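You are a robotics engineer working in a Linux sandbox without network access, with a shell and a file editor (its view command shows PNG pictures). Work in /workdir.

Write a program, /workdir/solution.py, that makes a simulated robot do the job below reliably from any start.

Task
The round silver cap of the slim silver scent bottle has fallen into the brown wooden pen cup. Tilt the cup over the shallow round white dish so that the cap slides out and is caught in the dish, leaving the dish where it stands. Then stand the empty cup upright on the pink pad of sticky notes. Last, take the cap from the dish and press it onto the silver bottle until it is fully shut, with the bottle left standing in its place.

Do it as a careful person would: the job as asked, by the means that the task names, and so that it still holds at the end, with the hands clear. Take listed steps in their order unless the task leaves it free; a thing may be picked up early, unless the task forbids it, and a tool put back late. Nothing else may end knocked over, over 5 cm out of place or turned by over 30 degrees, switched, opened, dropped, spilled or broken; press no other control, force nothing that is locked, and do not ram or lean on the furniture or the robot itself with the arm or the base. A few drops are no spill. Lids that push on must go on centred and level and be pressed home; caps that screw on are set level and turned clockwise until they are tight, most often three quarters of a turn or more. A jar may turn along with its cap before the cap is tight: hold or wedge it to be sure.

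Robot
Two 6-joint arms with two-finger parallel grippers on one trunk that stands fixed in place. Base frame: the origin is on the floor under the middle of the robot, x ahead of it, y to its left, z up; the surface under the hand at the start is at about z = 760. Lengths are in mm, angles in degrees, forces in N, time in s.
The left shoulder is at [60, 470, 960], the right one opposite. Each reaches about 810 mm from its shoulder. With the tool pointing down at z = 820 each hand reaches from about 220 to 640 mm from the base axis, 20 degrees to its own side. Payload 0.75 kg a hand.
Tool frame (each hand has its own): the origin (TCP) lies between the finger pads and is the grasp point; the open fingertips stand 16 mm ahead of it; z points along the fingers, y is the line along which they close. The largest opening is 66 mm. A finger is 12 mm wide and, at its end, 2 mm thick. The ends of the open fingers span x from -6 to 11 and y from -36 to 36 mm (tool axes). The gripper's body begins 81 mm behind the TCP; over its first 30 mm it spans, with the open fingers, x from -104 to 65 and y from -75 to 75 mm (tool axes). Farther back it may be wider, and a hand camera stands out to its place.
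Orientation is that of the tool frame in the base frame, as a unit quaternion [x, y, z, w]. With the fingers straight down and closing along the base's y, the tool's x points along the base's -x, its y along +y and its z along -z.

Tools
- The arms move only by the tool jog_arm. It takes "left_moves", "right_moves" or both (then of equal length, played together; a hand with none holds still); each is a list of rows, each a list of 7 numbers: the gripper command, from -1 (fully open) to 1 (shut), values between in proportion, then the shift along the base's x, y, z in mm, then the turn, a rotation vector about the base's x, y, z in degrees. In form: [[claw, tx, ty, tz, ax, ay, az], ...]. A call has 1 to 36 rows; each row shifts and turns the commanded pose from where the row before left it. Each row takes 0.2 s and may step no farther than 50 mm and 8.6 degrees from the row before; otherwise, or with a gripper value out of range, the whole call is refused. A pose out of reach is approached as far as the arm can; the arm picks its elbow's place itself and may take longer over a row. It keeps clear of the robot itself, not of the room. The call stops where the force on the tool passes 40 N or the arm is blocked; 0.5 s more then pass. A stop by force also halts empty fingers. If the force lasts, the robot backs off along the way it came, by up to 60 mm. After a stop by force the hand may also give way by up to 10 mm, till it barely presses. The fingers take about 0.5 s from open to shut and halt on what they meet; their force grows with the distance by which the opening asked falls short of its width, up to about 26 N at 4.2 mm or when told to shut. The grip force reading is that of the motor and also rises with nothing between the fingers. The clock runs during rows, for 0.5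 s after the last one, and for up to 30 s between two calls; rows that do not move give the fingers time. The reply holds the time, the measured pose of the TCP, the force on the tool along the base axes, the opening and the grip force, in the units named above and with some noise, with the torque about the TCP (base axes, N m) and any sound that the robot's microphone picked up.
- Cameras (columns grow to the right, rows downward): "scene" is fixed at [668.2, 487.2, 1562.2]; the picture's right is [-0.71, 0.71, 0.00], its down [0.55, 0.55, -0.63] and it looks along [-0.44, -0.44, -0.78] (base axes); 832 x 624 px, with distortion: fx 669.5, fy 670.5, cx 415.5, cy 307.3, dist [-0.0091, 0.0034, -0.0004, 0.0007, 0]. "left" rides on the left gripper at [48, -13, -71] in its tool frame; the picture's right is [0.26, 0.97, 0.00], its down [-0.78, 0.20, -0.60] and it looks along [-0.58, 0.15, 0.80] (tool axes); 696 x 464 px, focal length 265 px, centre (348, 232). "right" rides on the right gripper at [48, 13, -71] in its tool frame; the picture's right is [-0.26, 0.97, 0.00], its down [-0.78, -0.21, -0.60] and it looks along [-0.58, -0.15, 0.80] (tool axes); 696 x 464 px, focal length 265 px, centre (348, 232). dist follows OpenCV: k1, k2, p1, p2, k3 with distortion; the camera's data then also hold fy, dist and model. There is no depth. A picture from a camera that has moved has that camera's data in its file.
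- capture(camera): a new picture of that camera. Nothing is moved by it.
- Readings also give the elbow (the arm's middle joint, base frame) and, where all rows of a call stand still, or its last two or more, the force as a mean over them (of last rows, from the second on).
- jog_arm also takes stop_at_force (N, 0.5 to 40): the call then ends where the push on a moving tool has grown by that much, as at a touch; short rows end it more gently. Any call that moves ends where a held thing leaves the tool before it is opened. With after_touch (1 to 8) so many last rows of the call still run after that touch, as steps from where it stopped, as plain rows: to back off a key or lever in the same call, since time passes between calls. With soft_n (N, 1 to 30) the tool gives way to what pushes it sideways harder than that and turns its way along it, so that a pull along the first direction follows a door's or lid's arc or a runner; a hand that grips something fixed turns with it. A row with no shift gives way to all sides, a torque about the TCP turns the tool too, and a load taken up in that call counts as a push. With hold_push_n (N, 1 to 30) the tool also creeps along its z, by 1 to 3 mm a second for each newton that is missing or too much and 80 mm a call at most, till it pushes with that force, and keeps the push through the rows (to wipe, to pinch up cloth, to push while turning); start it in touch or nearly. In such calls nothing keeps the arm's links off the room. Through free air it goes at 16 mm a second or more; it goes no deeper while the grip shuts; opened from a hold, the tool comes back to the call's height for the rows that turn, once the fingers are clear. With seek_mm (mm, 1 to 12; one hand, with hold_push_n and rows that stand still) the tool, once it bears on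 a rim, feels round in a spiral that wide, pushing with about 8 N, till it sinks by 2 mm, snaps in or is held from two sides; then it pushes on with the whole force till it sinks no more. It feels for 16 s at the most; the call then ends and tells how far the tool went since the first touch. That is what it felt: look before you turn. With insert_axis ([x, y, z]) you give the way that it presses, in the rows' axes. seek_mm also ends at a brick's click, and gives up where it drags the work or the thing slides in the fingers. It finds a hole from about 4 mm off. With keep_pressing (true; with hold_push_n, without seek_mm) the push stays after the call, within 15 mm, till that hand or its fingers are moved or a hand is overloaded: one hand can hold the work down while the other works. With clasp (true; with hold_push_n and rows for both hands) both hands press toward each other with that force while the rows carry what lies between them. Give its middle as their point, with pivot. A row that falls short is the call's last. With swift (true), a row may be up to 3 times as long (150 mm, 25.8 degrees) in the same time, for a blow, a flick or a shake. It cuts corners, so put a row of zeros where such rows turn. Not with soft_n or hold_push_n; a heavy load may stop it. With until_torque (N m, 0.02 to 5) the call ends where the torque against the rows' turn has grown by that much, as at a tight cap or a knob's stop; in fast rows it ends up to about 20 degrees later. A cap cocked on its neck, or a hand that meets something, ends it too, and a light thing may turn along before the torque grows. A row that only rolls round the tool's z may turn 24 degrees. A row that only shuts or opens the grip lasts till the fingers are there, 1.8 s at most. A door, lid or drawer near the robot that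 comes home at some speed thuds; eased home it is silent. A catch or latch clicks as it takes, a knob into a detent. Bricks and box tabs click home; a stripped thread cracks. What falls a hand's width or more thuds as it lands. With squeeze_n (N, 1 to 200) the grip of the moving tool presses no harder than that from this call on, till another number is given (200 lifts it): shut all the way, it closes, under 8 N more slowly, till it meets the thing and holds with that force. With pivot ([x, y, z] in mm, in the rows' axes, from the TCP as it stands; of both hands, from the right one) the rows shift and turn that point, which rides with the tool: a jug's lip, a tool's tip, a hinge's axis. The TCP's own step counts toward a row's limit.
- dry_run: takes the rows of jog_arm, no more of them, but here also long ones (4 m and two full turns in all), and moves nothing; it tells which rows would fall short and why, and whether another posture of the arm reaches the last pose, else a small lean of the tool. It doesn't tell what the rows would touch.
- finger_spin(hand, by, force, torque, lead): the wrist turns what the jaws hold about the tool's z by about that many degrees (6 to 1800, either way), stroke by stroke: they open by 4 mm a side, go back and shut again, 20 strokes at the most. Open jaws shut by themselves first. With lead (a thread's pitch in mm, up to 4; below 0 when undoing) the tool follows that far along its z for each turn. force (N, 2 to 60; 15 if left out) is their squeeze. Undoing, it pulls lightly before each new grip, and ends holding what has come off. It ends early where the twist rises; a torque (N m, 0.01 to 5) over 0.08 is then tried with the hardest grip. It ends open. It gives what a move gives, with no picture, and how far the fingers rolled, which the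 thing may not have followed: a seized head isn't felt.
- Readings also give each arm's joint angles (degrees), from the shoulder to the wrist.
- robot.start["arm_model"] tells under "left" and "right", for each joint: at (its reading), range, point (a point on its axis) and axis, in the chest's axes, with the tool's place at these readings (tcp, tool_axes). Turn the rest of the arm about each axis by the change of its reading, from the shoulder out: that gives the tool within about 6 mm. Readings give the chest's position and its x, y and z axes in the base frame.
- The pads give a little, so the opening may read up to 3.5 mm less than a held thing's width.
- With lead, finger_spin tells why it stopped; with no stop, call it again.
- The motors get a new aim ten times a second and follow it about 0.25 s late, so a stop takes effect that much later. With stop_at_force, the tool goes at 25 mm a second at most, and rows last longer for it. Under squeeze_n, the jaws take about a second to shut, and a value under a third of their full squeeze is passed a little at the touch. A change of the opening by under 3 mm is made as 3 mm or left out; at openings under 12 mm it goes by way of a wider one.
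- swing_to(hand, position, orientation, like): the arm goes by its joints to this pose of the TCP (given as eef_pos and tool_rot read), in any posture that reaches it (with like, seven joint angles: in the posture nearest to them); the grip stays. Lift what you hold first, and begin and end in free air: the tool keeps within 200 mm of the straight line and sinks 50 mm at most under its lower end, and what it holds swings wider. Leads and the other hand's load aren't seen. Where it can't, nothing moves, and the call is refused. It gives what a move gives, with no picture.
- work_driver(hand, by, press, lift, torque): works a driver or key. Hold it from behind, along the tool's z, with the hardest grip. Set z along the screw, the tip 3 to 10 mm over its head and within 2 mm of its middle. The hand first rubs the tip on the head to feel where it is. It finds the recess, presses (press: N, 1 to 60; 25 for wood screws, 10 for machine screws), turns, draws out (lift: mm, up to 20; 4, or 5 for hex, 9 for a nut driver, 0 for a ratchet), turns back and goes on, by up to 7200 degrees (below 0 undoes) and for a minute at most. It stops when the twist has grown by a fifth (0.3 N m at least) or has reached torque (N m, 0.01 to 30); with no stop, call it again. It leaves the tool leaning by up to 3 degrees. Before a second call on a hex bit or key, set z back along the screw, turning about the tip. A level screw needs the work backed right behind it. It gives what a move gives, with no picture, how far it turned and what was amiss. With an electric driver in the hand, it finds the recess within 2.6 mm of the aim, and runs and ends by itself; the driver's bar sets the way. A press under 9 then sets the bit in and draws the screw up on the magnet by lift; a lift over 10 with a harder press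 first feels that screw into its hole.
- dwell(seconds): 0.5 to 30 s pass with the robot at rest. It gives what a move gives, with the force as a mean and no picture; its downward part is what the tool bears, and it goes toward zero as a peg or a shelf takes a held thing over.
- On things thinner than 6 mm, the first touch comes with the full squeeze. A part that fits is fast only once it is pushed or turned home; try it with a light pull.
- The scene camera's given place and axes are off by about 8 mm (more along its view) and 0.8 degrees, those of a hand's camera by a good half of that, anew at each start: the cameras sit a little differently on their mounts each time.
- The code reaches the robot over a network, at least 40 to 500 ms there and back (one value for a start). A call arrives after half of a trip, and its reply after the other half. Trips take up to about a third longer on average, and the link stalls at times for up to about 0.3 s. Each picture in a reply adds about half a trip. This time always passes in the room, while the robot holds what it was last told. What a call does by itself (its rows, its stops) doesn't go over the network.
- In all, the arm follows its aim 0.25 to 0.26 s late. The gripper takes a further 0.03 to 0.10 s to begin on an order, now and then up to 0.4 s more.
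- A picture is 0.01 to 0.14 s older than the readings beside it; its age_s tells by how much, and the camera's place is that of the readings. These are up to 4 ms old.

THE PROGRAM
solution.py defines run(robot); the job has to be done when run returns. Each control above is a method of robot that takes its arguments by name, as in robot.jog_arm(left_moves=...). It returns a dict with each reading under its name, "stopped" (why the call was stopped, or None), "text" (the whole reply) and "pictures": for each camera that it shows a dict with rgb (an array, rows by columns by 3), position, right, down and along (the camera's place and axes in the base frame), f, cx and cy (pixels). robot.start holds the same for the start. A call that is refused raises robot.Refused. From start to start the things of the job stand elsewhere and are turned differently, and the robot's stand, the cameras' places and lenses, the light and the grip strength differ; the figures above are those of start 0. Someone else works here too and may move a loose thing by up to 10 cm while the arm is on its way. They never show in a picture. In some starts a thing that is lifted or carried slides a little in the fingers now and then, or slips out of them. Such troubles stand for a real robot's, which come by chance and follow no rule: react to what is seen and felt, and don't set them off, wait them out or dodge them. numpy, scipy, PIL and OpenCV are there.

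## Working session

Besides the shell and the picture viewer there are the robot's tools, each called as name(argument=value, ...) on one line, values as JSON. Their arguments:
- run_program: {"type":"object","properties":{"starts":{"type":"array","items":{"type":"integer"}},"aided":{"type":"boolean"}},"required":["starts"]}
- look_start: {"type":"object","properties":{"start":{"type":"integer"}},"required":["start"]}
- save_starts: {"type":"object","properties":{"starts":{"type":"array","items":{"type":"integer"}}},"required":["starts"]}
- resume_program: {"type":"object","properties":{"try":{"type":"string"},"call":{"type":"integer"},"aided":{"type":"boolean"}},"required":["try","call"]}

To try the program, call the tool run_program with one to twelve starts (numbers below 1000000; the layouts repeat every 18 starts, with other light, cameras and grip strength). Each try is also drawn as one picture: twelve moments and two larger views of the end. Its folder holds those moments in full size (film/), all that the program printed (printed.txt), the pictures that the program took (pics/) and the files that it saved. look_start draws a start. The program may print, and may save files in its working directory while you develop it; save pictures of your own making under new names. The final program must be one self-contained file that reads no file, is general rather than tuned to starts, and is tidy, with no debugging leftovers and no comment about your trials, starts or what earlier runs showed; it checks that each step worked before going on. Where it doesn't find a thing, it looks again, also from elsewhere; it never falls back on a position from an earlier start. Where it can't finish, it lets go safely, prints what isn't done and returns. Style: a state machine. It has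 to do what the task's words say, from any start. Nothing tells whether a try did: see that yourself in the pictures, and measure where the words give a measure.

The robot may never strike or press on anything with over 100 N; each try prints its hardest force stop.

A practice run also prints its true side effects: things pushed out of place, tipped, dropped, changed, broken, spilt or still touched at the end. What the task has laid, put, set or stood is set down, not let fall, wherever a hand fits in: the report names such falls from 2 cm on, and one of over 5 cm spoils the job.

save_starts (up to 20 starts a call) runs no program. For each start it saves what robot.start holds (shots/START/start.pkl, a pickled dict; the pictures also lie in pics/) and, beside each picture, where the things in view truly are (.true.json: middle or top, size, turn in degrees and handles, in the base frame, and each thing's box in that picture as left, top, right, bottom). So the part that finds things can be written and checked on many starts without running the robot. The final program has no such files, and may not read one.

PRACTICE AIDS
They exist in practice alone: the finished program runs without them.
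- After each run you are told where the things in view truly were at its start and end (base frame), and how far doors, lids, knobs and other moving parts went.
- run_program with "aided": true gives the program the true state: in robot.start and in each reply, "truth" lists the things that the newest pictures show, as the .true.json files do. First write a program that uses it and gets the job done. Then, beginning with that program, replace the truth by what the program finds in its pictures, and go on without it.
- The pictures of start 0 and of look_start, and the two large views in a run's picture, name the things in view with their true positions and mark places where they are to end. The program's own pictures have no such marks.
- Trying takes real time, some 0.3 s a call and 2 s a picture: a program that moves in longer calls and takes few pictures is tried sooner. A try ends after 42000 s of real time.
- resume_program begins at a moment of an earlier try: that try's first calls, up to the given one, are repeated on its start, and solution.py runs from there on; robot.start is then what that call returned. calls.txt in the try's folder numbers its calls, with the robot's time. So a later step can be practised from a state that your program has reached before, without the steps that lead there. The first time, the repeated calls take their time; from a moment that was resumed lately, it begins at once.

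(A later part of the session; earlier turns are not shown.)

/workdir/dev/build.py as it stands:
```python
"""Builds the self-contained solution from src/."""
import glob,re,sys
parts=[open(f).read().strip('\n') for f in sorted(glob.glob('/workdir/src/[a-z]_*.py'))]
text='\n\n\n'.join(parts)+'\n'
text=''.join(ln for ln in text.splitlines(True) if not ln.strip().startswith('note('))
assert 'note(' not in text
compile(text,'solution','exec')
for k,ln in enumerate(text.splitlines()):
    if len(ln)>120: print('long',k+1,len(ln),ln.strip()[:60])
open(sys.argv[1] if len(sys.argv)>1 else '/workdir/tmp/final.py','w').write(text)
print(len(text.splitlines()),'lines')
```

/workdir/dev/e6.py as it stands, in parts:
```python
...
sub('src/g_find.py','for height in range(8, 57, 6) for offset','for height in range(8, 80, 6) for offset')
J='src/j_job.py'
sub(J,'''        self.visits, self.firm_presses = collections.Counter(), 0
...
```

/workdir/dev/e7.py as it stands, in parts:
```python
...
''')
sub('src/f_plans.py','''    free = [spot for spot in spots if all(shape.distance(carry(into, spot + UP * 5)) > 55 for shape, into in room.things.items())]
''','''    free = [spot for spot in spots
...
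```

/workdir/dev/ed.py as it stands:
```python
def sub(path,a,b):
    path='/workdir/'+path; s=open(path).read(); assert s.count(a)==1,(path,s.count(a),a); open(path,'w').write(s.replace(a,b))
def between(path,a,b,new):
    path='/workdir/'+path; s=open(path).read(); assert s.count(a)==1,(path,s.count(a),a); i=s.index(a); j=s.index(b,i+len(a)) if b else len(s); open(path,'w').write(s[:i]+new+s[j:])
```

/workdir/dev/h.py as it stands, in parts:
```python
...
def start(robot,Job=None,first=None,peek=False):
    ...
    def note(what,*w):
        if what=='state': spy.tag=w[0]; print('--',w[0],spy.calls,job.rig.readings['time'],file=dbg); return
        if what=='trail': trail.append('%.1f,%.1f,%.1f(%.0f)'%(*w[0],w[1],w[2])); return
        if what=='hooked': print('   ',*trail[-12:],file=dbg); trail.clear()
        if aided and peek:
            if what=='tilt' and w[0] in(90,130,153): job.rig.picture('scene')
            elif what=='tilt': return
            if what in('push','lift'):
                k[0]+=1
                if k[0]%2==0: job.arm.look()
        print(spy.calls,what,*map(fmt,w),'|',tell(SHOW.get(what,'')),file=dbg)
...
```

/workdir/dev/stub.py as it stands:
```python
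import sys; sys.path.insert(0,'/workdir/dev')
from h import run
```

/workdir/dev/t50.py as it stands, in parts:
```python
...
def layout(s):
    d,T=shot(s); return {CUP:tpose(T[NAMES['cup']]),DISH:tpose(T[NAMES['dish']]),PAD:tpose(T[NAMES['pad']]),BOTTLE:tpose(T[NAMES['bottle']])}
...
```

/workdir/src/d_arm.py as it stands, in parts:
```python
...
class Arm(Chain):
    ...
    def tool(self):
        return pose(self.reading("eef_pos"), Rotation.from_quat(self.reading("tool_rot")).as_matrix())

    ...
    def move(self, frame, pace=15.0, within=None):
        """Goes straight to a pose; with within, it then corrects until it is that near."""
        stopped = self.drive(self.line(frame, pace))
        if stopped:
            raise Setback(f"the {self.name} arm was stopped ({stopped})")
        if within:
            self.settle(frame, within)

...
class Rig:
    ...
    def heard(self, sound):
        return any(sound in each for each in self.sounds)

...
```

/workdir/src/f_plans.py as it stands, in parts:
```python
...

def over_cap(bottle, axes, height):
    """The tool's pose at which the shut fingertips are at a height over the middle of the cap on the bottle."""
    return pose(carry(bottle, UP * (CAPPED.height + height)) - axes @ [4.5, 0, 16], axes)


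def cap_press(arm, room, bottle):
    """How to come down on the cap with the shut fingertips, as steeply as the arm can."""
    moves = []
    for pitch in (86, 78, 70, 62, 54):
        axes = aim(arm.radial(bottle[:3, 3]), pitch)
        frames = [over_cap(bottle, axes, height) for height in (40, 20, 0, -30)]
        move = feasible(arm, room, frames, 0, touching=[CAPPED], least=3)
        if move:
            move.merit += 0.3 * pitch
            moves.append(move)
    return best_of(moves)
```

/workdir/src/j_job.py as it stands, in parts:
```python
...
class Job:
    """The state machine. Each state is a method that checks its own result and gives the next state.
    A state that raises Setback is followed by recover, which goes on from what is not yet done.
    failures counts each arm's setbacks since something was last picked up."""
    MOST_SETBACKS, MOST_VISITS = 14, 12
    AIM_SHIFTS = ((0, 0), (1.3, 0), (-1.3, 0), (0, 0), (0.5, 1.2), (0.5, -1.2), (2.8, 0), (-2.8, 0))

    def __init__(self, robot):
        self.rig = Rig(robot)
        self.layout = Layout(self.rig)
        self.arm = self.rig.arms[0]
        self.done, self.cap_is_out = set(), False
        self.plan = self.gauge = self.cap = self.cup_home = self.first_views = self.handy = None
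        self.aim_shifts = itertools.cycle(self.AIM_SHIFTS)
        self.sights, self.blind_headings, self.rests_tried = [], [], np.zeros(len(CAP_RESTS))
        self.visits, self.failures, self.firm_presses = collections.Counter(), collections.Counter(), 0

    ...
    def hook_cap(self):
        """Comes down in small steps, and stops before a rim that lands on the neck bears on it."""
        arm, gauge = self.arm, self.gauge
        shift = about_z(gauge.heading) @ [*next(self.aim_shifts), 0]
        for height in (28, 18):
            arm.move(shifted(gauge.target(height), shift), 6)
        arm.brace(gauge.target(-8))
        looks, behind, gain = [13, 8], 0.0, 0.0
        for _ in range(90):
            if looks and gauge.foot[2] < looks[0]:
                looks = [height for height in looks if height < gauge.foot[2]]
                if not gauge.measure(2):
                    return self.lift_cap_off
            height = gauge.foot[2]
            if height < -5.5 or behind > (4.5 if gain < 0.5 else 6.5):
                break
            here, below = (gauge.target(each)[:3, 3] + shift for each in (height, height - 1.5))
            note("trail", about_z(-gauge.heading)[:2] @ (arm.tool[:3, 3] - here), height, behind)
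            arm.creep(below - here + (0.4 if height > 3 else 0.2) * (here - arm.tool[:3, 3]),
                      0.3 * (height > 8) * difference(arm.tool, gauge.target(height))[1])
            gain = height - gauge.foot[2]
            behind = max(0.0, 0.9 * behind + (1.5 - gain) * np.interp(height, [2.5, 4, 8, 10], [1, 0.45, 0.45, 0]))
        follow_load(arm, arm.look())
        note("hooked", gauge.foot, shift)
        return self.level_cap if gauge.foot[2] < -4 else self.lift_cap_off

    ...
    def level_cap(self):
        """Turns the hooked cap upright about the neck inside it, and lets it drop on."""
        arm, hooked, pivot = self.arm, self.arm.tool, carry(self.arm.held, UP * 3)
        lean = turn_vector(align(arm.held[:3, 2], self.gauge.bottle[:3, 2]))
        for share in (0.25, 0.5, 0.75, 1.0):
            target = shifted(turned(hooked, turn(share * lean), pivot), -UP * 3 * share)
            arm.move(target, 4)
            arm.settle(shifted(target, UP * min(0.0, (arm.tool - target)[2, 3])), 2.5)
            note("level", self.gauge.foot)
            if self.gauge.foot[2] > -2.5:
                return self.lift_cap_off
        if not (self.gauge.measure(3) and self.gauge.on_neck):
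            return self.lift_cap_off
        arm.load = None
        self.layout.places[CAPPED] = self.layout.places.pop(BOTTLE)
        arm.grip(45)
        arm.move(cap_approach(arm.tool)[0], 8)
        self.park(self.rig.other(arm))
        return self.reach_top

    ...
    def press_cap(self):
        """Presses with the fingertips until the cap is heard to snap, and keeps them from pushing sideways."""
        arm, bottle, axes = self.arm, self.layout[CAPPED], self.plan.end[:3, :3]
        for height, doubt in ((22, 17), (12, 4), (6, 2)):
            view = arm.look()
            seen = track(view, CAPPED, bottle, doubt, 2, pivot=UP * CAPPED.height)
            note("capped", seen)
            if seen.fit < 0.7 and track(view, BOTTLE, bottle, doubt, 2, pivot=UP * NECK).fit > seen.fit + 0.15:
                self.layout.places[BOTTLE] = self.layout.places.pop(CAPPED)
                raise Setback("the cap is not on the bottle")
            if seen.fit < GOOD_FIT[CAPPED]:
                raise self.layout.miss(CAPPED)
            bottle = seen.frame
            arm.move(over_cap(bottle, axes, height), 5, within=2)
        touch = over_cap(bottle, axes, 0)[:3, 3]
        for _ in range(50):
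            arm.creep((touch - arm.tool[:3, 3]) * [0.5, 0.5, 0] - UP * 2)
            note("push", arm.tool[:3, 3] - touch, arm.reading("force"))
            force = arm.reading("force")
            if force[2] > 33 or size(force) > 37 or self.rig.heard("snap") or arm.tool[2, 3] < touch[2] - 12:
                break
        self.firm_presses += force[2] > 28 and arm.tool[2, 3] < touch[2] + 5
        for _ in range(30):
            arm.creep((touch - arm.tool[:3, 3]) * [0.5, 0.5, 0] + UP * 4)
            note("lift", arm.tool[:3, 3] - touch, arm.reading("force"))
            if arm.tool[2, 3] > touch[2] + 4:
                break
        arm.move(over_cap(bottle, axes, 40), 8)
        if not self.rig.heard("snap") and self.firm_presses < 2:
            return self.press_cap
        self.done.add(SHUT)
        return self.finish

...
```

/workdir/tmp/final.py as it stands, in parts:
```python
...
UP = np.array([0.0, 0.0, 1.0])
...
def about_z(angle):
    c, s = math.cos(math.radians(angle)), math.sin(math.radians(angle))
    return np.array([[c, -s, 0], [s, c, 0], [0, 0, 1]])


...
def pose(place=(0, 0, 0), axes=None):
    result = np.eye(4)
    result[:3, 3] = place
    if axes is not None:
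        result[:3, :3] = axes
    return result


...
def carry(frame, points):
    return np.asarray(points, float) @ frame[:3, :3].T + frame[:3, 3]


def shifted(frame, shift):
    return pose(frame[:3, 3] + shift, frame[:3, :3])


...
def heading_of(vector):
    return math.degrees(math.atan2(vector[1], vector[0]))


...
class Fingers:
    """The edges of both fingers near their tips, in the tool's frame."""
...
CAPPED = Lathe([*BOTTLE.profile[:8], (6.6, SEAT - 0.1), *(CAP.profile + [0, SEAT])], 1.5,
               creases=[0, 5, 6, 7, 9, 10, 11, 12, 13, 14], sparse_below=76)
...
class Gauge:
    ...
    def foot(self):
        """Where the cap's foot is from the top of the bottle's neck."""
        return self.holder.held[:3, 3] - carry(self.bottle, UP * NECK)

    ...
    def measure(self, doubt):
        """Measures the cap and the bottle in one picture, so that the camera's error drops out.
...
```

resume_program(try="055_start403", call=191, aided=true)

```text
start 403: the program ran to its end; ended at 348 s after 35 calls; force stops 0; side effects: none; picture: runs/061_start403/film.png
truly, at the start (base frame, mm): wooden pen cup middle [330.0, 295.0, 812.0], turned 45.0 degrees; trinket dish middle [375.0, 143.0, 772.0], turned -117.0 degrees; sticky notes middle [361.0, 501.0, 765.0], turned 121.0 degrees; silver scent bottle middle [456.0, -53.0, 819.0], turned 171.0 degrees; mobile phone middle [525.0, 575.0, 765.0], turned 76.0 degrees; power bank middle [515.0, 675.0, 771.0], turned 108.0 degrees; teaspoon middle [490.0, -220.0, 767.0], turned -78.0 degrees; mug middle [595.0, -180.0, 807.0], turned -80.0 degrees; grey lead plug middle [641.0, 538.0, 763.0], turned 113.0 degrees
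truly, at the end (base frame, mm): wooden pen cup middle [358.0, 497.0, 822.0], turned -177.0 degrees; trinket dish middle [375.0, 143.0, 772.0], turned -117.0 degrees; sticky notes middle [361.0, 501.0, 765.0], turned 121.0 degrees; silver scent bottle middle [453.0, -50.0, 819.0], turned 176.0 degrees; sponge middle [540.0, -510.0, 776.0]; mobile phone middle [525.0, 575.0, 765.0], turned 76.0 degrees
truly, parts that move: dial turns from 0 (shut) to 355 (open) degrees: 0 at the start, 0 to 0 on the way, 0 at the end; kettle switch turns from 0 (shut) to 14 (open) degrees: 0 at the start, 0 to 0 on the way, 0 at the end; kettle lid turns from 0 (shut) to 82 (open) degrees: -0 at the start, -0 to -0 on the way, -0 at the end
++Not done:
```

```bash
cd /workdir; echo '[[8,0],[6.5,0],[5,0],[3.5,0],[2,0],[0,0]]' > tmp/offs.json
```

```text
(no output)
```

resume_program(try="055_start403", call=191, aided=true)

```text
start 403: the program ran to its end; ended at 350 s after 40 calls; force stops 0; side effects: none; picture: runs/062_start403/film.png
truly, at the start (base frame, mm): wooden pen cup middle [330.0, 295.0, 812.0], turned 45.0 degrees; trinket dish middle [375.0, 143.0, 772.0], turned -117.0 degrees; sticky notes middle [361.0, 501.0, 765.0], turned 121.0 degrees; silver scent bottle middle [456.0, -53.0, 819.0], turned 171.0 degrees; mobile phone middle [525.0, 575.0, 765.0], turned 76.0 degrees; power bank middle [515.0, 675.0, 771.0], turned 108.0 degrees; teaspoon middle [490.0, -220.0, 767.0], turned -78.0 degrees; mug middle [595.0, -180.0, 807.0], turned -80.0 degrees; grey lead plug middle [641.0, 538.0, 763.0], turned 113.0 degrees
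truly, at the end (base frame, mm): wooden pen cup middle [358.0, 497.0, 822.0], turned -177.0 degrees; trinket dish middle [375.0, 143.0, 772.0], turned -117.0 degrees; sticky notes middle [361.0, 501.0, 765.0], turned 121.0 degrees; silver scent bottle middle [452.0, -50.0, 819.0], turned 176.0 degrees; sponge middle [540.0, -510.0, 776.0]; mobile phone middle [525.0, 575.0, 765.0], turned 76.0 degrees
truly, parts that move: dial turns from 0 (shut) to 355 (open) degrees: 0 at the start, 0 to 0 on the way, 0 at the end; kettle switch turns from 0 (shut) to 14 (open) degrees: 0 at the start, 0 to 0 on the way, 0 at the end; kettle lid turns from 0 (shut) to 82 (open) degrees: -0 at the start, -0 to -0 on the way, -0 at the end
++Not done:
```

```bash
cd /workdir; echo '[[-8,0],[-6.5,0],[-5,0],[-3.5,0],[-2,0],[0,0]]' > tmp/offs.json
```

```text
(no output)
```

resume_program(try="055_start403", call=191, aided=true)

```text
start 403: the program ran to its end; ended at 381 s after 81 calls; force stops 0; side effects: none; picture: runs/063_start403/film.png
truly, at the start (base frame, mm): wooden pen cup middle [330.0, 295.0, 812.0], turned 45.0 degrees; trinket dish middle [375.0, 143.0, 772.0], turned -117.0 degrees; sticky notes middle [361.0, 501.0, 765.0], turned 121.0 degrees; silver scent bottle middle [456.0, -53.0, 819.0], turned 171.0 degrees; mobile phone middle [525.0, 575.0, 765.0], turned 76.0 degrees; power bank middle [515.0, 675.0, 771.0], turned 108.0 degrees; teaspoon middle [490.0, -220.0, 767.0], turned -78.0 degrees; mug middle [595.0, -180.0, 807.0], turned -80.0 degrees; grey lead plug middle [641.0, 538.0, 763.0], turned 113.0 degrees
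truly, at the end (base frame, mm): wooden pen cup middle [358.0, 497.0, 822.0], turned -177.0 degrees; trinket dish middle [375.0, 143.0, 772.0], turned -117.0 degrees; sticky notes middle [361.0, 501.0, 765.0], turned 121.0 degrees; silver scent bottle middle [453.0, -50.0, 819.0], turned 176.0 degrees; sponge middle [540.0, -510.0, 776.0]; mobile phone middle [525.0, 575.0, 765.0], turned 76.0 degrees
truly, parts that move: dial turns from 0 (shut) to 355 (open) degrees: 0 at the start, 0 to 0 on the way, 0 at the end; kettle switch turns from 0 (shut) to 14 (open) degrees: 0 at the start, 0 to 0 on the way, 0 at the end; kettle lid turns from 0 (shut) to 82 (open) degrees: -0 at the start, -0 to -0 on the way, -0 at the end
++Not done:
```

```bash
cd /workdir; for r in 060 061 062 063; do grep -v "mount\|Done\|done\|^--\|^plan" runs/${r}_start403/dbg.txt | cut -c1-520; done
```

```text
   [call 19 jog_arm None ['heard: snap'] ]
OFF [0, -8] <0.87/0.85 [448.2 -42.2 765.1] h-71 t4> 7N(0.3,0.4,-0.0)t0b0 8N(1.0,0.2,-1.9)t0b0 13N(2.1,-0.4,-2.6)t2b1 14N(1.3,-0.5,-3.2)t1b1 SNAP
   [call 24 jog_arm None ['heard: snap'] ]
OFF [0, 3] <0.88/0.89 [446.6 -44.1 764.4] h-63 t4> 7N(0.6,-0.6,-0.8)t0b0 11N(1.3,-0.6,-1.1)t1b0 14N(1.7,-0.1,-1.5)t2b0 14N(1.5,0.4,-1.7)t3b0 16N(1.3,1.1,-2.3)t5b0 15N(0.6,-0.2,-2.4)t0b0 SNAP
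   [call 28 jog_arm None ['heard: snap'] ]
OFF [8, 0] <0.84/0.76 [445.7 -43.4 765. ] h-58 t4> 8N(0.6,0.2,1.4)t0b0 8N(0.4,0.3,-1.7)t1b0 10N(1.4,0.4,-2.1)t2b0 13N(2.3,0.8,-2.6)t5b0 14N(1.7,1.3,-2.4)t4b0 15N(1.5,1.3,-2.5)t4b0 15N(1.0,1.1,-2.8)t4b0 16N(1.2,0.9,-3.2)t3b0 SNAP
OFF [-8, 0] <0.93/0.85 [448.9 -42.8 764.1] h-76 t4> 8N(0.7,-0.8,-1.0)t0b0 11N(1.7,-1.2,-1.3)t0b1 13N(1.5,-0.7,-2.8)t11b4 
OFF [-6.5, 0] <0.95/0.88 [448.6 -43.2 764.5] h-72 t4> 11N(2.2,0.3,-1.1)t0b1 11N(0.7,0.2,-3.7)t9b3 
   [call 71 jog_arm None ['heard: snap'] ]
OFF [-5, 0] <0.98/0.89 [448.4 -43.  764.4] h-69 t4> 8N(1.0,-0.3,-1.4)t0b0 10N(1.6,0.2,-1.4)t1b1 12N(1.3,0.3,-1.5)t1b1 12N(1.2,0.2,-1.6)t1b1 14N(0.2,0.4,-2.4)t0b0 SNAP
```

```bash
cd /workdir/dev; grep -ho "heard: [^']*" ../runs/*/dbg.txt | sort | uniq -c; python3 - <<'E'
from ed import *
between('src/f_plans.py','def over_cap(','\n\ndef cap_press','''def over_cap(bottle, axes, height):
    """The tool's pose at which the lowest part of the shut fingertips is at a height over the middle of the cap."""
    tip = Fingers.middle + np.clip(-20 * bottle[:3, 2] @ axes, -1, 1) * [3, 1.5, 0]
    return pose(carry(bottle, UP * (CAPPED.height + height)) - axes @ tip, axes)
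''')
sub('src/j_job.py','''(2.8, 0), (-2.8, 0))
''','''(2.8, 0), (-2.8, 0))
    PRESS_SHIFTS = ((0, 0), (0, -3), (0, 3), (-3, 0), (3, 0))
''')
sub('src/j_job.py','''        self.aim_shifts = itertools.cycle(self.AIM_SHIFTS)
''','''        self.aim_shifts, self.press_shifts = itertools.cycle(self.AIM_SHIFTS), itertools.cycle(self.PRESS_SHIFTS)
''')
sub('src/j_job.py','''self.visits, self.failures, self.firm_presses = collections.Counter(), collections.Counter(), 0''','''self.visits, self.failures = collections.Counter(), collections.Counter()''')
sub('src/j_job.py','''        shift = about_z(gauge.heading) @ [*next(self.aim_shifts), 0]
''','''        shift = about_z(gauge.heading) @ [*next(self.aim_shifts), 0]
        self.rig.sounds.clear()
''')
sub('src/j_job.py','''            if self.gauge.foot[2] > -2.5:
                return self.lift_cap_off
        if not (self.gauge.measure(3) and self.gauge.on_neck):
''','''            if self.gauge.foot[2] > -2.5 and not self.rig.heard("snap"):
                return self.lift_cap_off
        if not (self.rig.heard("snap") or self.gauge.measure(3) and self.gauge.on_neck):
''')
sub('src/j_job.py','''        """Presses with the fingertips until the cap is heard to snap, and keeps them from pushing sideways."""
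        arm, bottle, axes = self.arm, self.layout[CAPPED], self.plan.end[:3, :3]
''','''        """Presses with the fingertips until the cap is heard to snap, and keeps them from pushing sideways.
        A press off its middle only cocks the cap, so each further press aims a little differently."""
        arm, bottle, axes = self.arm, self.layout[CAPPED], self.plan.end[:3, :3]
        shift = about_z(heading_of(axes[:, 2])) @ [*next(self.press_shifts), 0]
''')
sub('src/j_job.py','''            arm.move(over_cap(bottle, axes, height), 5, within=2)
        touch = over_cap(bottle, axes, 0)[:3, 3]
''','''            arm.move(shifted(over_cap(bottle, axes, height), shift), 5, within=2)
        touch = over_cap(bottle, axes, 0)[:3, 3] + shift
''')
sub('src/j_job.py','''        self.firm_presses += force[2] > 28 and arm.tool[2, 3] < touch[2] + 5
''','')
sub('src/j_job.py','''        if not self.rig.heard("snap") and self.firm_presses < 2:
''','''        if not self.rig.heard("snap"):
''')
E
python3 build.py; echo '[]' > ../tmp/offs.json; sed -n 60,125p ../runs/055_start408/calls.txt | tr '\n' '|'; ls ../runs/055_start408/pics/*.png | xargs -n1 basename | tr '\n' ' '
```

```text
     87 heard: snap
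     77 heard: thud
2348 lines
60 136.8 s jog_arm|61 138.1 s swing_to|62 143.1 s jog_arm|63 143.2 s capture|64 166.0 s jog_arm|65 166.8 s jog_arm|66 174.7 s jog_arm|67 175.9 s jog_arm|68 177.4 s jog_arm|69 177.5 s capture|70 181.2 s jog_arm|71 182.1 s jog_arm|72 182.2 s capture|73 183.7 s jog_arm|74 184.5 s jog_arm|75 184.6 s capture|76 185.9 s jog_arm|77 186.7 s jog_arm|78 186.9 s capture|79 188.1 s jog_arm|80 189.6 s jog_arm|81 191.4 s jog_arm|82 191.5 s capture|83 195.9 s jog_arm|84 196.1 s capture|85 200.1 s jog_arm|86 200.9 s jog_arm|87 201.0 s capture|88 202.8 s jog_arm|89 202.9 s capture|90 204.9 s jog_arm|91 206.1 s jog_arm|92 207.1 s jog_arm|93 209.4 s jog_arm|94 211.7 s jog_arm|95 213.4 s jog_arm|96 213.6 s capture|97 221.4 s jog_arm|98 221.5 s capture|99 227.5 s jog_arm|100 228.8 s jog_arm|101 228.9 s capture|102 232.7 s jog_arm|103 232.8 s capture|104 234.2 s jog_arm|105 235.1 s jog_arm|106 235.2 s capture|107 236.4 s jog_arm|108 237.3 s jog_arm|109 237.4 s capture|110 238.7 s jog_arm|111 240.1 s jog_arm|112 241.9 s jog_arm|113 242.1 s capture|114 248.1 s jog_arm|115 250.6 s jog_arm|116 252.1 s jog_arm|117 253.0 s swing_to|118 259.5 s jog_arm|119 259.7 s capture|120 264.5 s jog_arm|121 265.9 s swing_to|122 267.3 s jog_arm|123 267.4 s capture|124 283.6 s jog_arm|125 284.4 s jog_arm|000_left.png 000_right.png 000_scene.png 001_left.png 003_right.png 006_scene.png 007_left.png 008_right.png 012_scene.png 013_left.png 016_left.png 018_left.png 023_left.png 027_left.png 030_left.png 031_scene.png 048_left.png 054_scene.png 056_left.png 058_left.png 059_scene.png 060_left.png 064_left.png 067_left.png 075_left.png 080_left.png 088_right.png 091_right.png 095_right.png 098_right.png 102_right.png 105_right.png 108_right.png 110_right.png 118_right.png 121_right.png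 124_right.png 126_right.png 130_right.png 133_right.png 137_right.png 148_scene.png 152_right.png 157_left.png 159_right.png 160_left.png 170_right.png 171_left.png 175_right.png 176_left.png 190_right.png 196_right.png 197_left.png 208_right.png 211_right.png 213_right.png 244_scene.png 
```

resume_program(try="055_start403", call=191, aided=true)

```text
start 403: the program ran to its end; ended at 351 s after 46 calls; force stops 0; side effects: none; picture: runs/064_start403/film.png
truly, at the start (base frame, mm): wooden pen cup middle [330.0, 295.0, 812.0], turned 45.0 degrees; trinket dish middle [375.0, 143.0, 772.0], turned -117.0 degrees; sticky notes middle [361.0, 501.0, 765.0], turned 121.0 degrees; silver scent bottle middle [456.0, -53.0, 819.0], turned 171.0 degrees; mobile phone middle [525.0, 575.0, 765.0], turned 76.0 degrees; power bank middle [515.0, 675.0, 771.0], turned 108.0 degrees; teaspoon middle [490.0, -220.0, 767.0], turned -78.0 degrees; mug middle [595.0, -180.0, 807.0], turned -80.0 degrees; grey lead plug middle [641.0, 538.0, 763.0], turned 113.0 degrees
truly, at the end (base frame, mm): wooden pen cup middle [358.0, 497.0, 822.0], turned -177.0 degrees; trinket dish middle [375.0, 143.0, 772.0], turned -117.0 degrees; sticky notes middle [361.0, 501.0, 765.0], turned 121.0 degrees; silver scent bottle middle [453.0, -50.0, 819.0], turned 176.0 degrees; sponge middle [540.0, -510.0, 776.0]; mobile phone middle [525.0, 575.0, 765.0], turned 76.0 degrees
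truly, parts that move: dial turns from 0 (shut) to 355 (open) degrees: 0 at the start, 0 to 0 on the way, 0 at the end; kettle switch turns from 0 (shut) to 14 (open) degrees: 0 at the start, 0 to 0 on the way, 0 at the end
+++
```

```bash
cd /workdir; cut -c1-140 runs/064_start403/dbg.txt
```

```text
-- first 0 306.5
mount left [-0.43  2.29 -1.31] [-0.03  0.22 -0.12] (1.3525231804778184, 1.0)
mount right [-13.52  -0.7   10.66] [ 0.35 -0.65  0.16] (1.3983968805353186, 1.0)
plan right [46. 30. 84.  0. 38.  0.] spare 46 pitch 62  [46.1  32.86 65.5   0.12 63.7   0.04]
-- press_cap 3 306.5
4 capped <0.81/0.88 [446.2 -42.3 764.8] h-61 t4> | [  0.   0. 108.] t0 b0
6 capped <0.99/0.67 [445.8 -44.8 765.1] h-54 t4> | [  0.   0. 108.] t0 b0
8 capped <0.92/0.76 [447.6 -45.3 764.9] h-61 t4> | [  0.   0. 108.] t0 b0
10 push [-0.1 -0.7  3. ] [-1.4, 0.0, 5.5] | [  0.   0. 108.] t0 b0
12 push [ 0.5 -0.2  1.8] [2.8, 3.3, 6.4] | [  0.   0. 108.] t0 b0
13 push [ 0.3 -0.6 -0.8] [2.6, 3.1, 6.6] | [  0.   0. 108.] t0 b0
15 push [ 0.3 -0.3 -1.4] [2.4, 2.8, 5.9] | [  0.   0. 108.] t0 b0
16 push [ 0.7  0.1 -1.5] [3.3, 3.3, 7.5] | [  0.   0. 108.] t0 b0
18 push [ 1.7  0.6 -1.8] [5.1, 5.1, 11.1] | [  1.   0. 108.] t1 b1
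19 push [ 2.2  1.  -1.9] [7.3, 8.1, 11.9] | [  1.   1. 108.] t1 b1
21 push [ 1.6  1.1 -2. ] [11.2, 10.4, 13.9] | [  1.   1. 108.] t1 b1
22 push [ 1.1  0.6 -2.2] [11.1, 10.9, 14.6] | [  0.   0. 108.] t1 b0
24 push [ 0.8  0.4 -2.1] [9.7, 9.9, 15.9] | [  0.   1. 108.] t0 b0
25 push [ 0.8  0.5 -2.1] [10.1, 8.7, 16.6] | [  0.   0. 108.] t1 b0
27 push [ 1.   0.7 -2.2] [9.8, 8.9, 17.5] | [  0.   1. 108.] t1 b1
28 push [ 0.8  0.5 -2.3] [7.4, 8.2, 18.6] | [  0.   1. 107.] t1 b0
   [call 29 jog_arm None ['heard: snap'] ]
30 push [ 0.9  0.1 -3.2] [7.2, 6.5, 19.1] | [  0.   0. 107.] t1 b1
31 lift [ 0.9  0.1 -3.2] [5.8, 4.1, 14.9] | [  0.   0. 107.] t1 b0
33 lift [-0.1 -1.2 -3.1] [4.4, 2.4, 11.6] | [  0.   0. 107.] t0 b0
34 lift [-1.9 -1.9 -3. ] [0.1, -0.8, 9.5] | [ -1.  -1. 107.] t1 b1
36 lift [-3.  -3.3 -2.9] [-8.4, -9.3, 3.1] | [ -1.  -1. 107.] t2 b2
37 lift [-4.3 -2.4 -2.6] [-11.3, -12.2, 1.6] | [ -2.   0. 107.] t2 b2
39 lift [-3.9 -0.7 -2.7] [-13.7, -13.8, -0.9] | [ -2.   0. 107.] t2 b2
40 lift [-2.1 -0.8  0.1] [-13.9, -13.1, -2.5] | [ -1.   1. 107.] t1 b1
42 lift [-1.2 -0.4  2.6] [-13.4, -13.7, -2.7] | [  0.   0. 107.] t0 b0
43 lift [-0.6 -0.2  6.1] [-13.1, -13.2, -3.3] | [  0.   0. 107.] t0 b0
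-- finish 44 344.2
46 find cup <1.05/1.00 [363.8 485.1 760.1] h-176 t1> <0.53/1.00 [421.4 493.8 760.3] h113 t1> | 
46 find dish <0.88/1.00 [387.1 135.2 757.6] h-73 t1> <0.62/1.00 [407.9 142.  759.6] h-20 t0> | 
46 moved ['cup', 'dish'] | cup [358.0, 497.0, 822.0] t0 dish [375.0, 143.0, 772.0] t0 pad [361.0, 501.0, 765.0] t0 bottle [453.0, -50.0, 819
Done: tilting the cap out of the cup into the dish
Done: standing the cup on the pad
Done: pressing the cap home on the bottle
```

View /workdir/runs/055_start408/film.png

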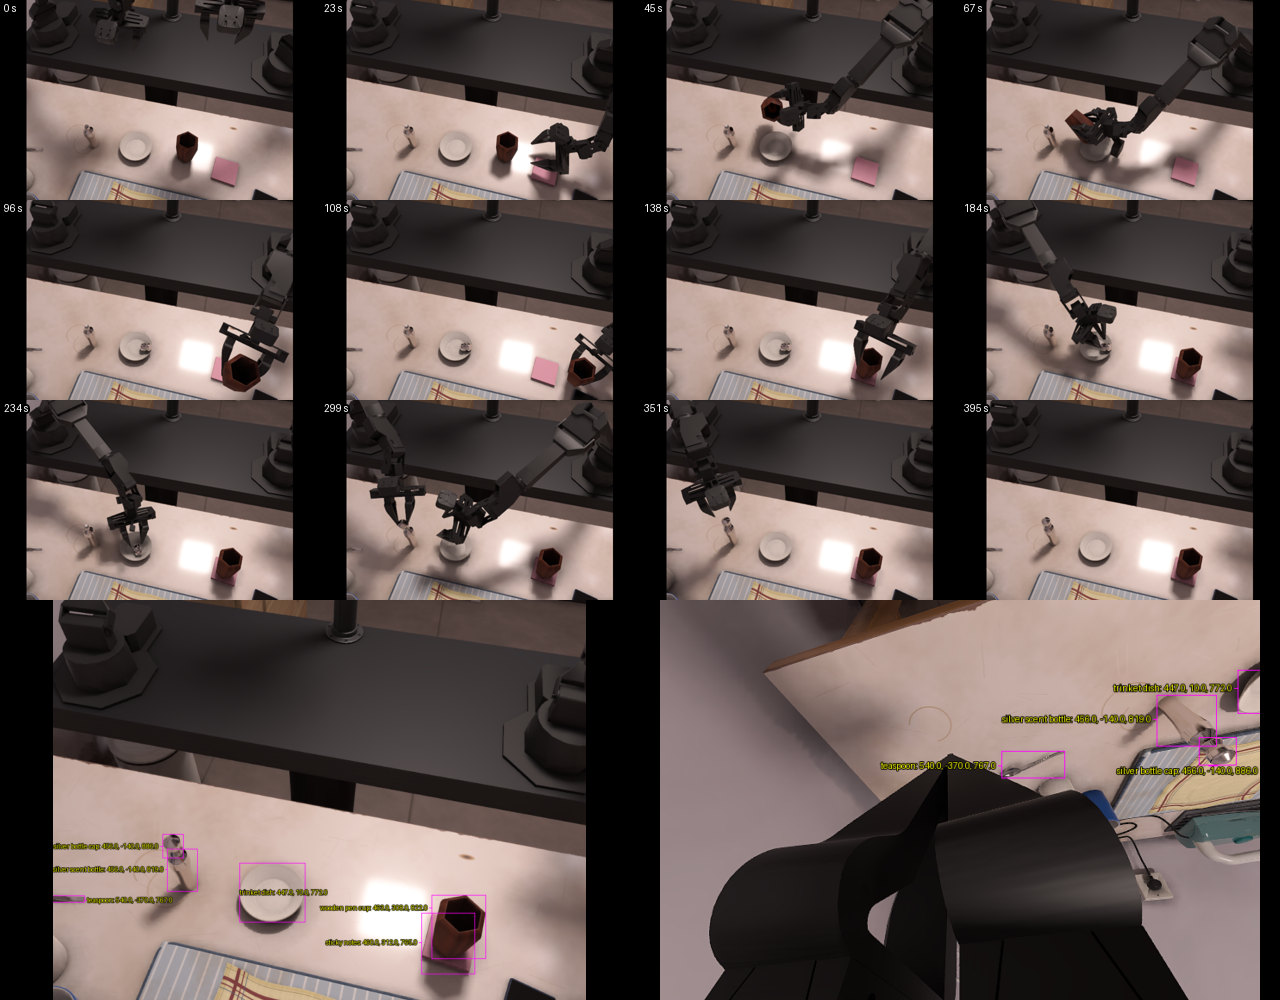

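```bash
cd /workdir; cat > solution.py <<'E'
def run(robot):
    print(" | ".join(l for l in robot.start["text"].split("\n") if not l.startswith(("left","chest"))))
    for e in robot.capture(camera="scene")["truth"]:
        if "silver" in e["name"]: print(e["name"],e["centre"],e["tilt"])
E
```

```text
(no output)
```

resume_program(try="055_start408", call=114, aided=true)

```text
start 408: the program ran to its end; ended at 248 s after 1 calls; force stops 0; side effects: chrome scent/cap tipped; chrome scent/cap is still touched; picture: runs/065_start408/film.png
truly, at the start (base frame, mm): wooden pen cup middle [433.0, 176.0, 812.0], turned 36.0 degrees; trinket dish middle [447.0, 10.0, 772.0], turned -36.0 degrees; sticky notes middle [460.0, 312.0, 765.0], turned -97.0 degrees; silver scent bottle middle [464.0, -138.0, 819.0], turned 40.0 degrees; silver bottle cap middle [433.0, 176.0, 787.0], turned 36.0 degrees
truly, at the end (base frame, mm): wooden pen cup middle [463.0, 308.0, 822.0], turned 83.0 degrees; trinket dish middle [447.0, 10.0, 772.0], turned -36.0 degrees; sticky notes middle [460.0, 312.0, 765.0], turned -97.0 degrees; silver scent bottle middle [464.0, -138.0, 819.0], turned 40.0 degrees; silver bottle cap middle [425.0, 30.0, 920.0], turned 129.0 degrees; creased handkerchief middle [718.0, 97.0, 777.0], its own corners [[576.0, 235.0, 778.0], [578.0, -24.0, 780.0], [843.0, -30.0, 777.0], [841.0, 229.0, 781.0]], 100% lying open; table ironing board middle [715.0, 100.0, 768.0], turned -90.0 degrees; mug middle [715.0, -230.0, 807.0], turned -125.0 degrees; mug middle [645.0, -330.0, 807.0], turned -80.0 degrees
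truly, parts that move: dial turns from 0 (shut) to 355 (open) degrees: 0 at the start, 0 to 0 on the way, 0 at the end; iron heat dial turns from 0 (shut) to 270 (open) degrees: 0 at the start, 0 to 0 on the way, 0 at the end; kitchen scale tare button slides from 0 (shut) to 2 (open) mm: -0 at the start, -0 to -0 on the way, -0 at the end
time: 248.1 | right_eef_pos: [416.1, 24.9, 933.3] | right_tool_rot: [0.823, -0.372, 0.057, -0.426] | right_force: [11.5, 14.0, -5.3] | right_torque: [-0.19, 0.3, 0.08] | right_gripper_width: 23.8 | right_grip_force: 30.9 | right_joint angles: [53.0, 27.1, 0.0, 90.7, 19.1, 11.9, -95.3] | right_elbow: [174.2, -318.0, 1200.0] | right joints allow a turn about the tool's z of: [270.0, -80.0]
silver scent bottle [464.0, -138.0, 819.0] 0
silver bottle cap [425.0, 30.0, 920.0] 62
```

resume_program(try="055_start408", call=115, aided=true)

```text
start 408: the program ran to its end; ended at 250 s after 1 calls; force stops 0; side effects: chrome scent/cap tipped; chrome scent/cap is still touched; picture: runs/066_start408/film.png
truly, at the start (base frame, mm): wooden pen cup middle [433.0, 176.0, 812.0], turned 36.0 degrees; trinket dish middle [447.0, 10.0, 772.0], turned -36.0 degrees; sticky notes middle [460.0, 312.0, 765.0], turned -97.0 degrees; silver scent bottle middle [464.0, -138.0, 819.0], turned 40.0 degrees; silver bottle cap middle [433.0, 176.0, 787.0], turned 36.0 degrees
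truly, at the end (base frame, mm): wooden pen cup middle [463.0, 308.0, 822.0], turned 83.0 degrees; trinket dish middle [447.0, 10.0, 772.0], turned -36.0 degrees; sticky notes middle [460.0, 312.0, 765.0], turned -97.0 degrees; silver scent bottle middle [464.0, -138.0, 819.0], turned 40.0 degrees; silver bottle cap middle [437.0, -5.0, 938.0], turned 112.0 degrees; creased handkerchief middle [718.0, 97.0, 777.0], its own corners [[576.0, 235.0, 778.0], [578.0, -24.0, 780.0], [843.0, -30.0, 777.0], [841.0, 229.0, 781.0]], 100% lying open; table ironing board middle [715.0, 100.0, 768.0], turned -90.0 degrees; mug middle [715.0, -230.0, 807.0], turned -125.0 degrees; mug middle [645.0, -330.0, 807.0], turned -80.0 degrees; teaspoon middle [540.0, -370.0, 767.0], turned -78.0 degrees
time: 250.1 | right_eef_pos: [429.7, -12.2, 952.2] | right_tool_rot: [0.689, -0.541, 0.003, -0.483] | right_force: [10.6, 11.0, -8.3] | right_torque: [-0.18, 0.18, 0.31] | right_gripper_width: 23.8 | right_grip_force: 30.9 | right_joint angles: [50.9, 21.4, 0.0, 100.5, 48.5, 0.5, -101.1] | right_elbow: [164.2, -342.0, 1218.0] | right hand out of reach, approached as far as the arm can: row 7 (row 7: the arm can't take that pose from this posture; short by 7.0 mm and 4.0 degrees) | right joints allow a turn about the tool's z of: [340.0, -180.0]
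silver scent bottle [464.0, -138.0, 819.0] 0
silver bottle cap [437.0, -5.0, 938.0] 46
```

```bash
cd /workdir; cp -r src old/src13; sed -i 's/if k\[0\]%2==0: job.arm.look()/if k[0]%4==0: job.arm.look()/' dev/h.py; cp dev/stub.py solution.py
```

```text
(no output)
```

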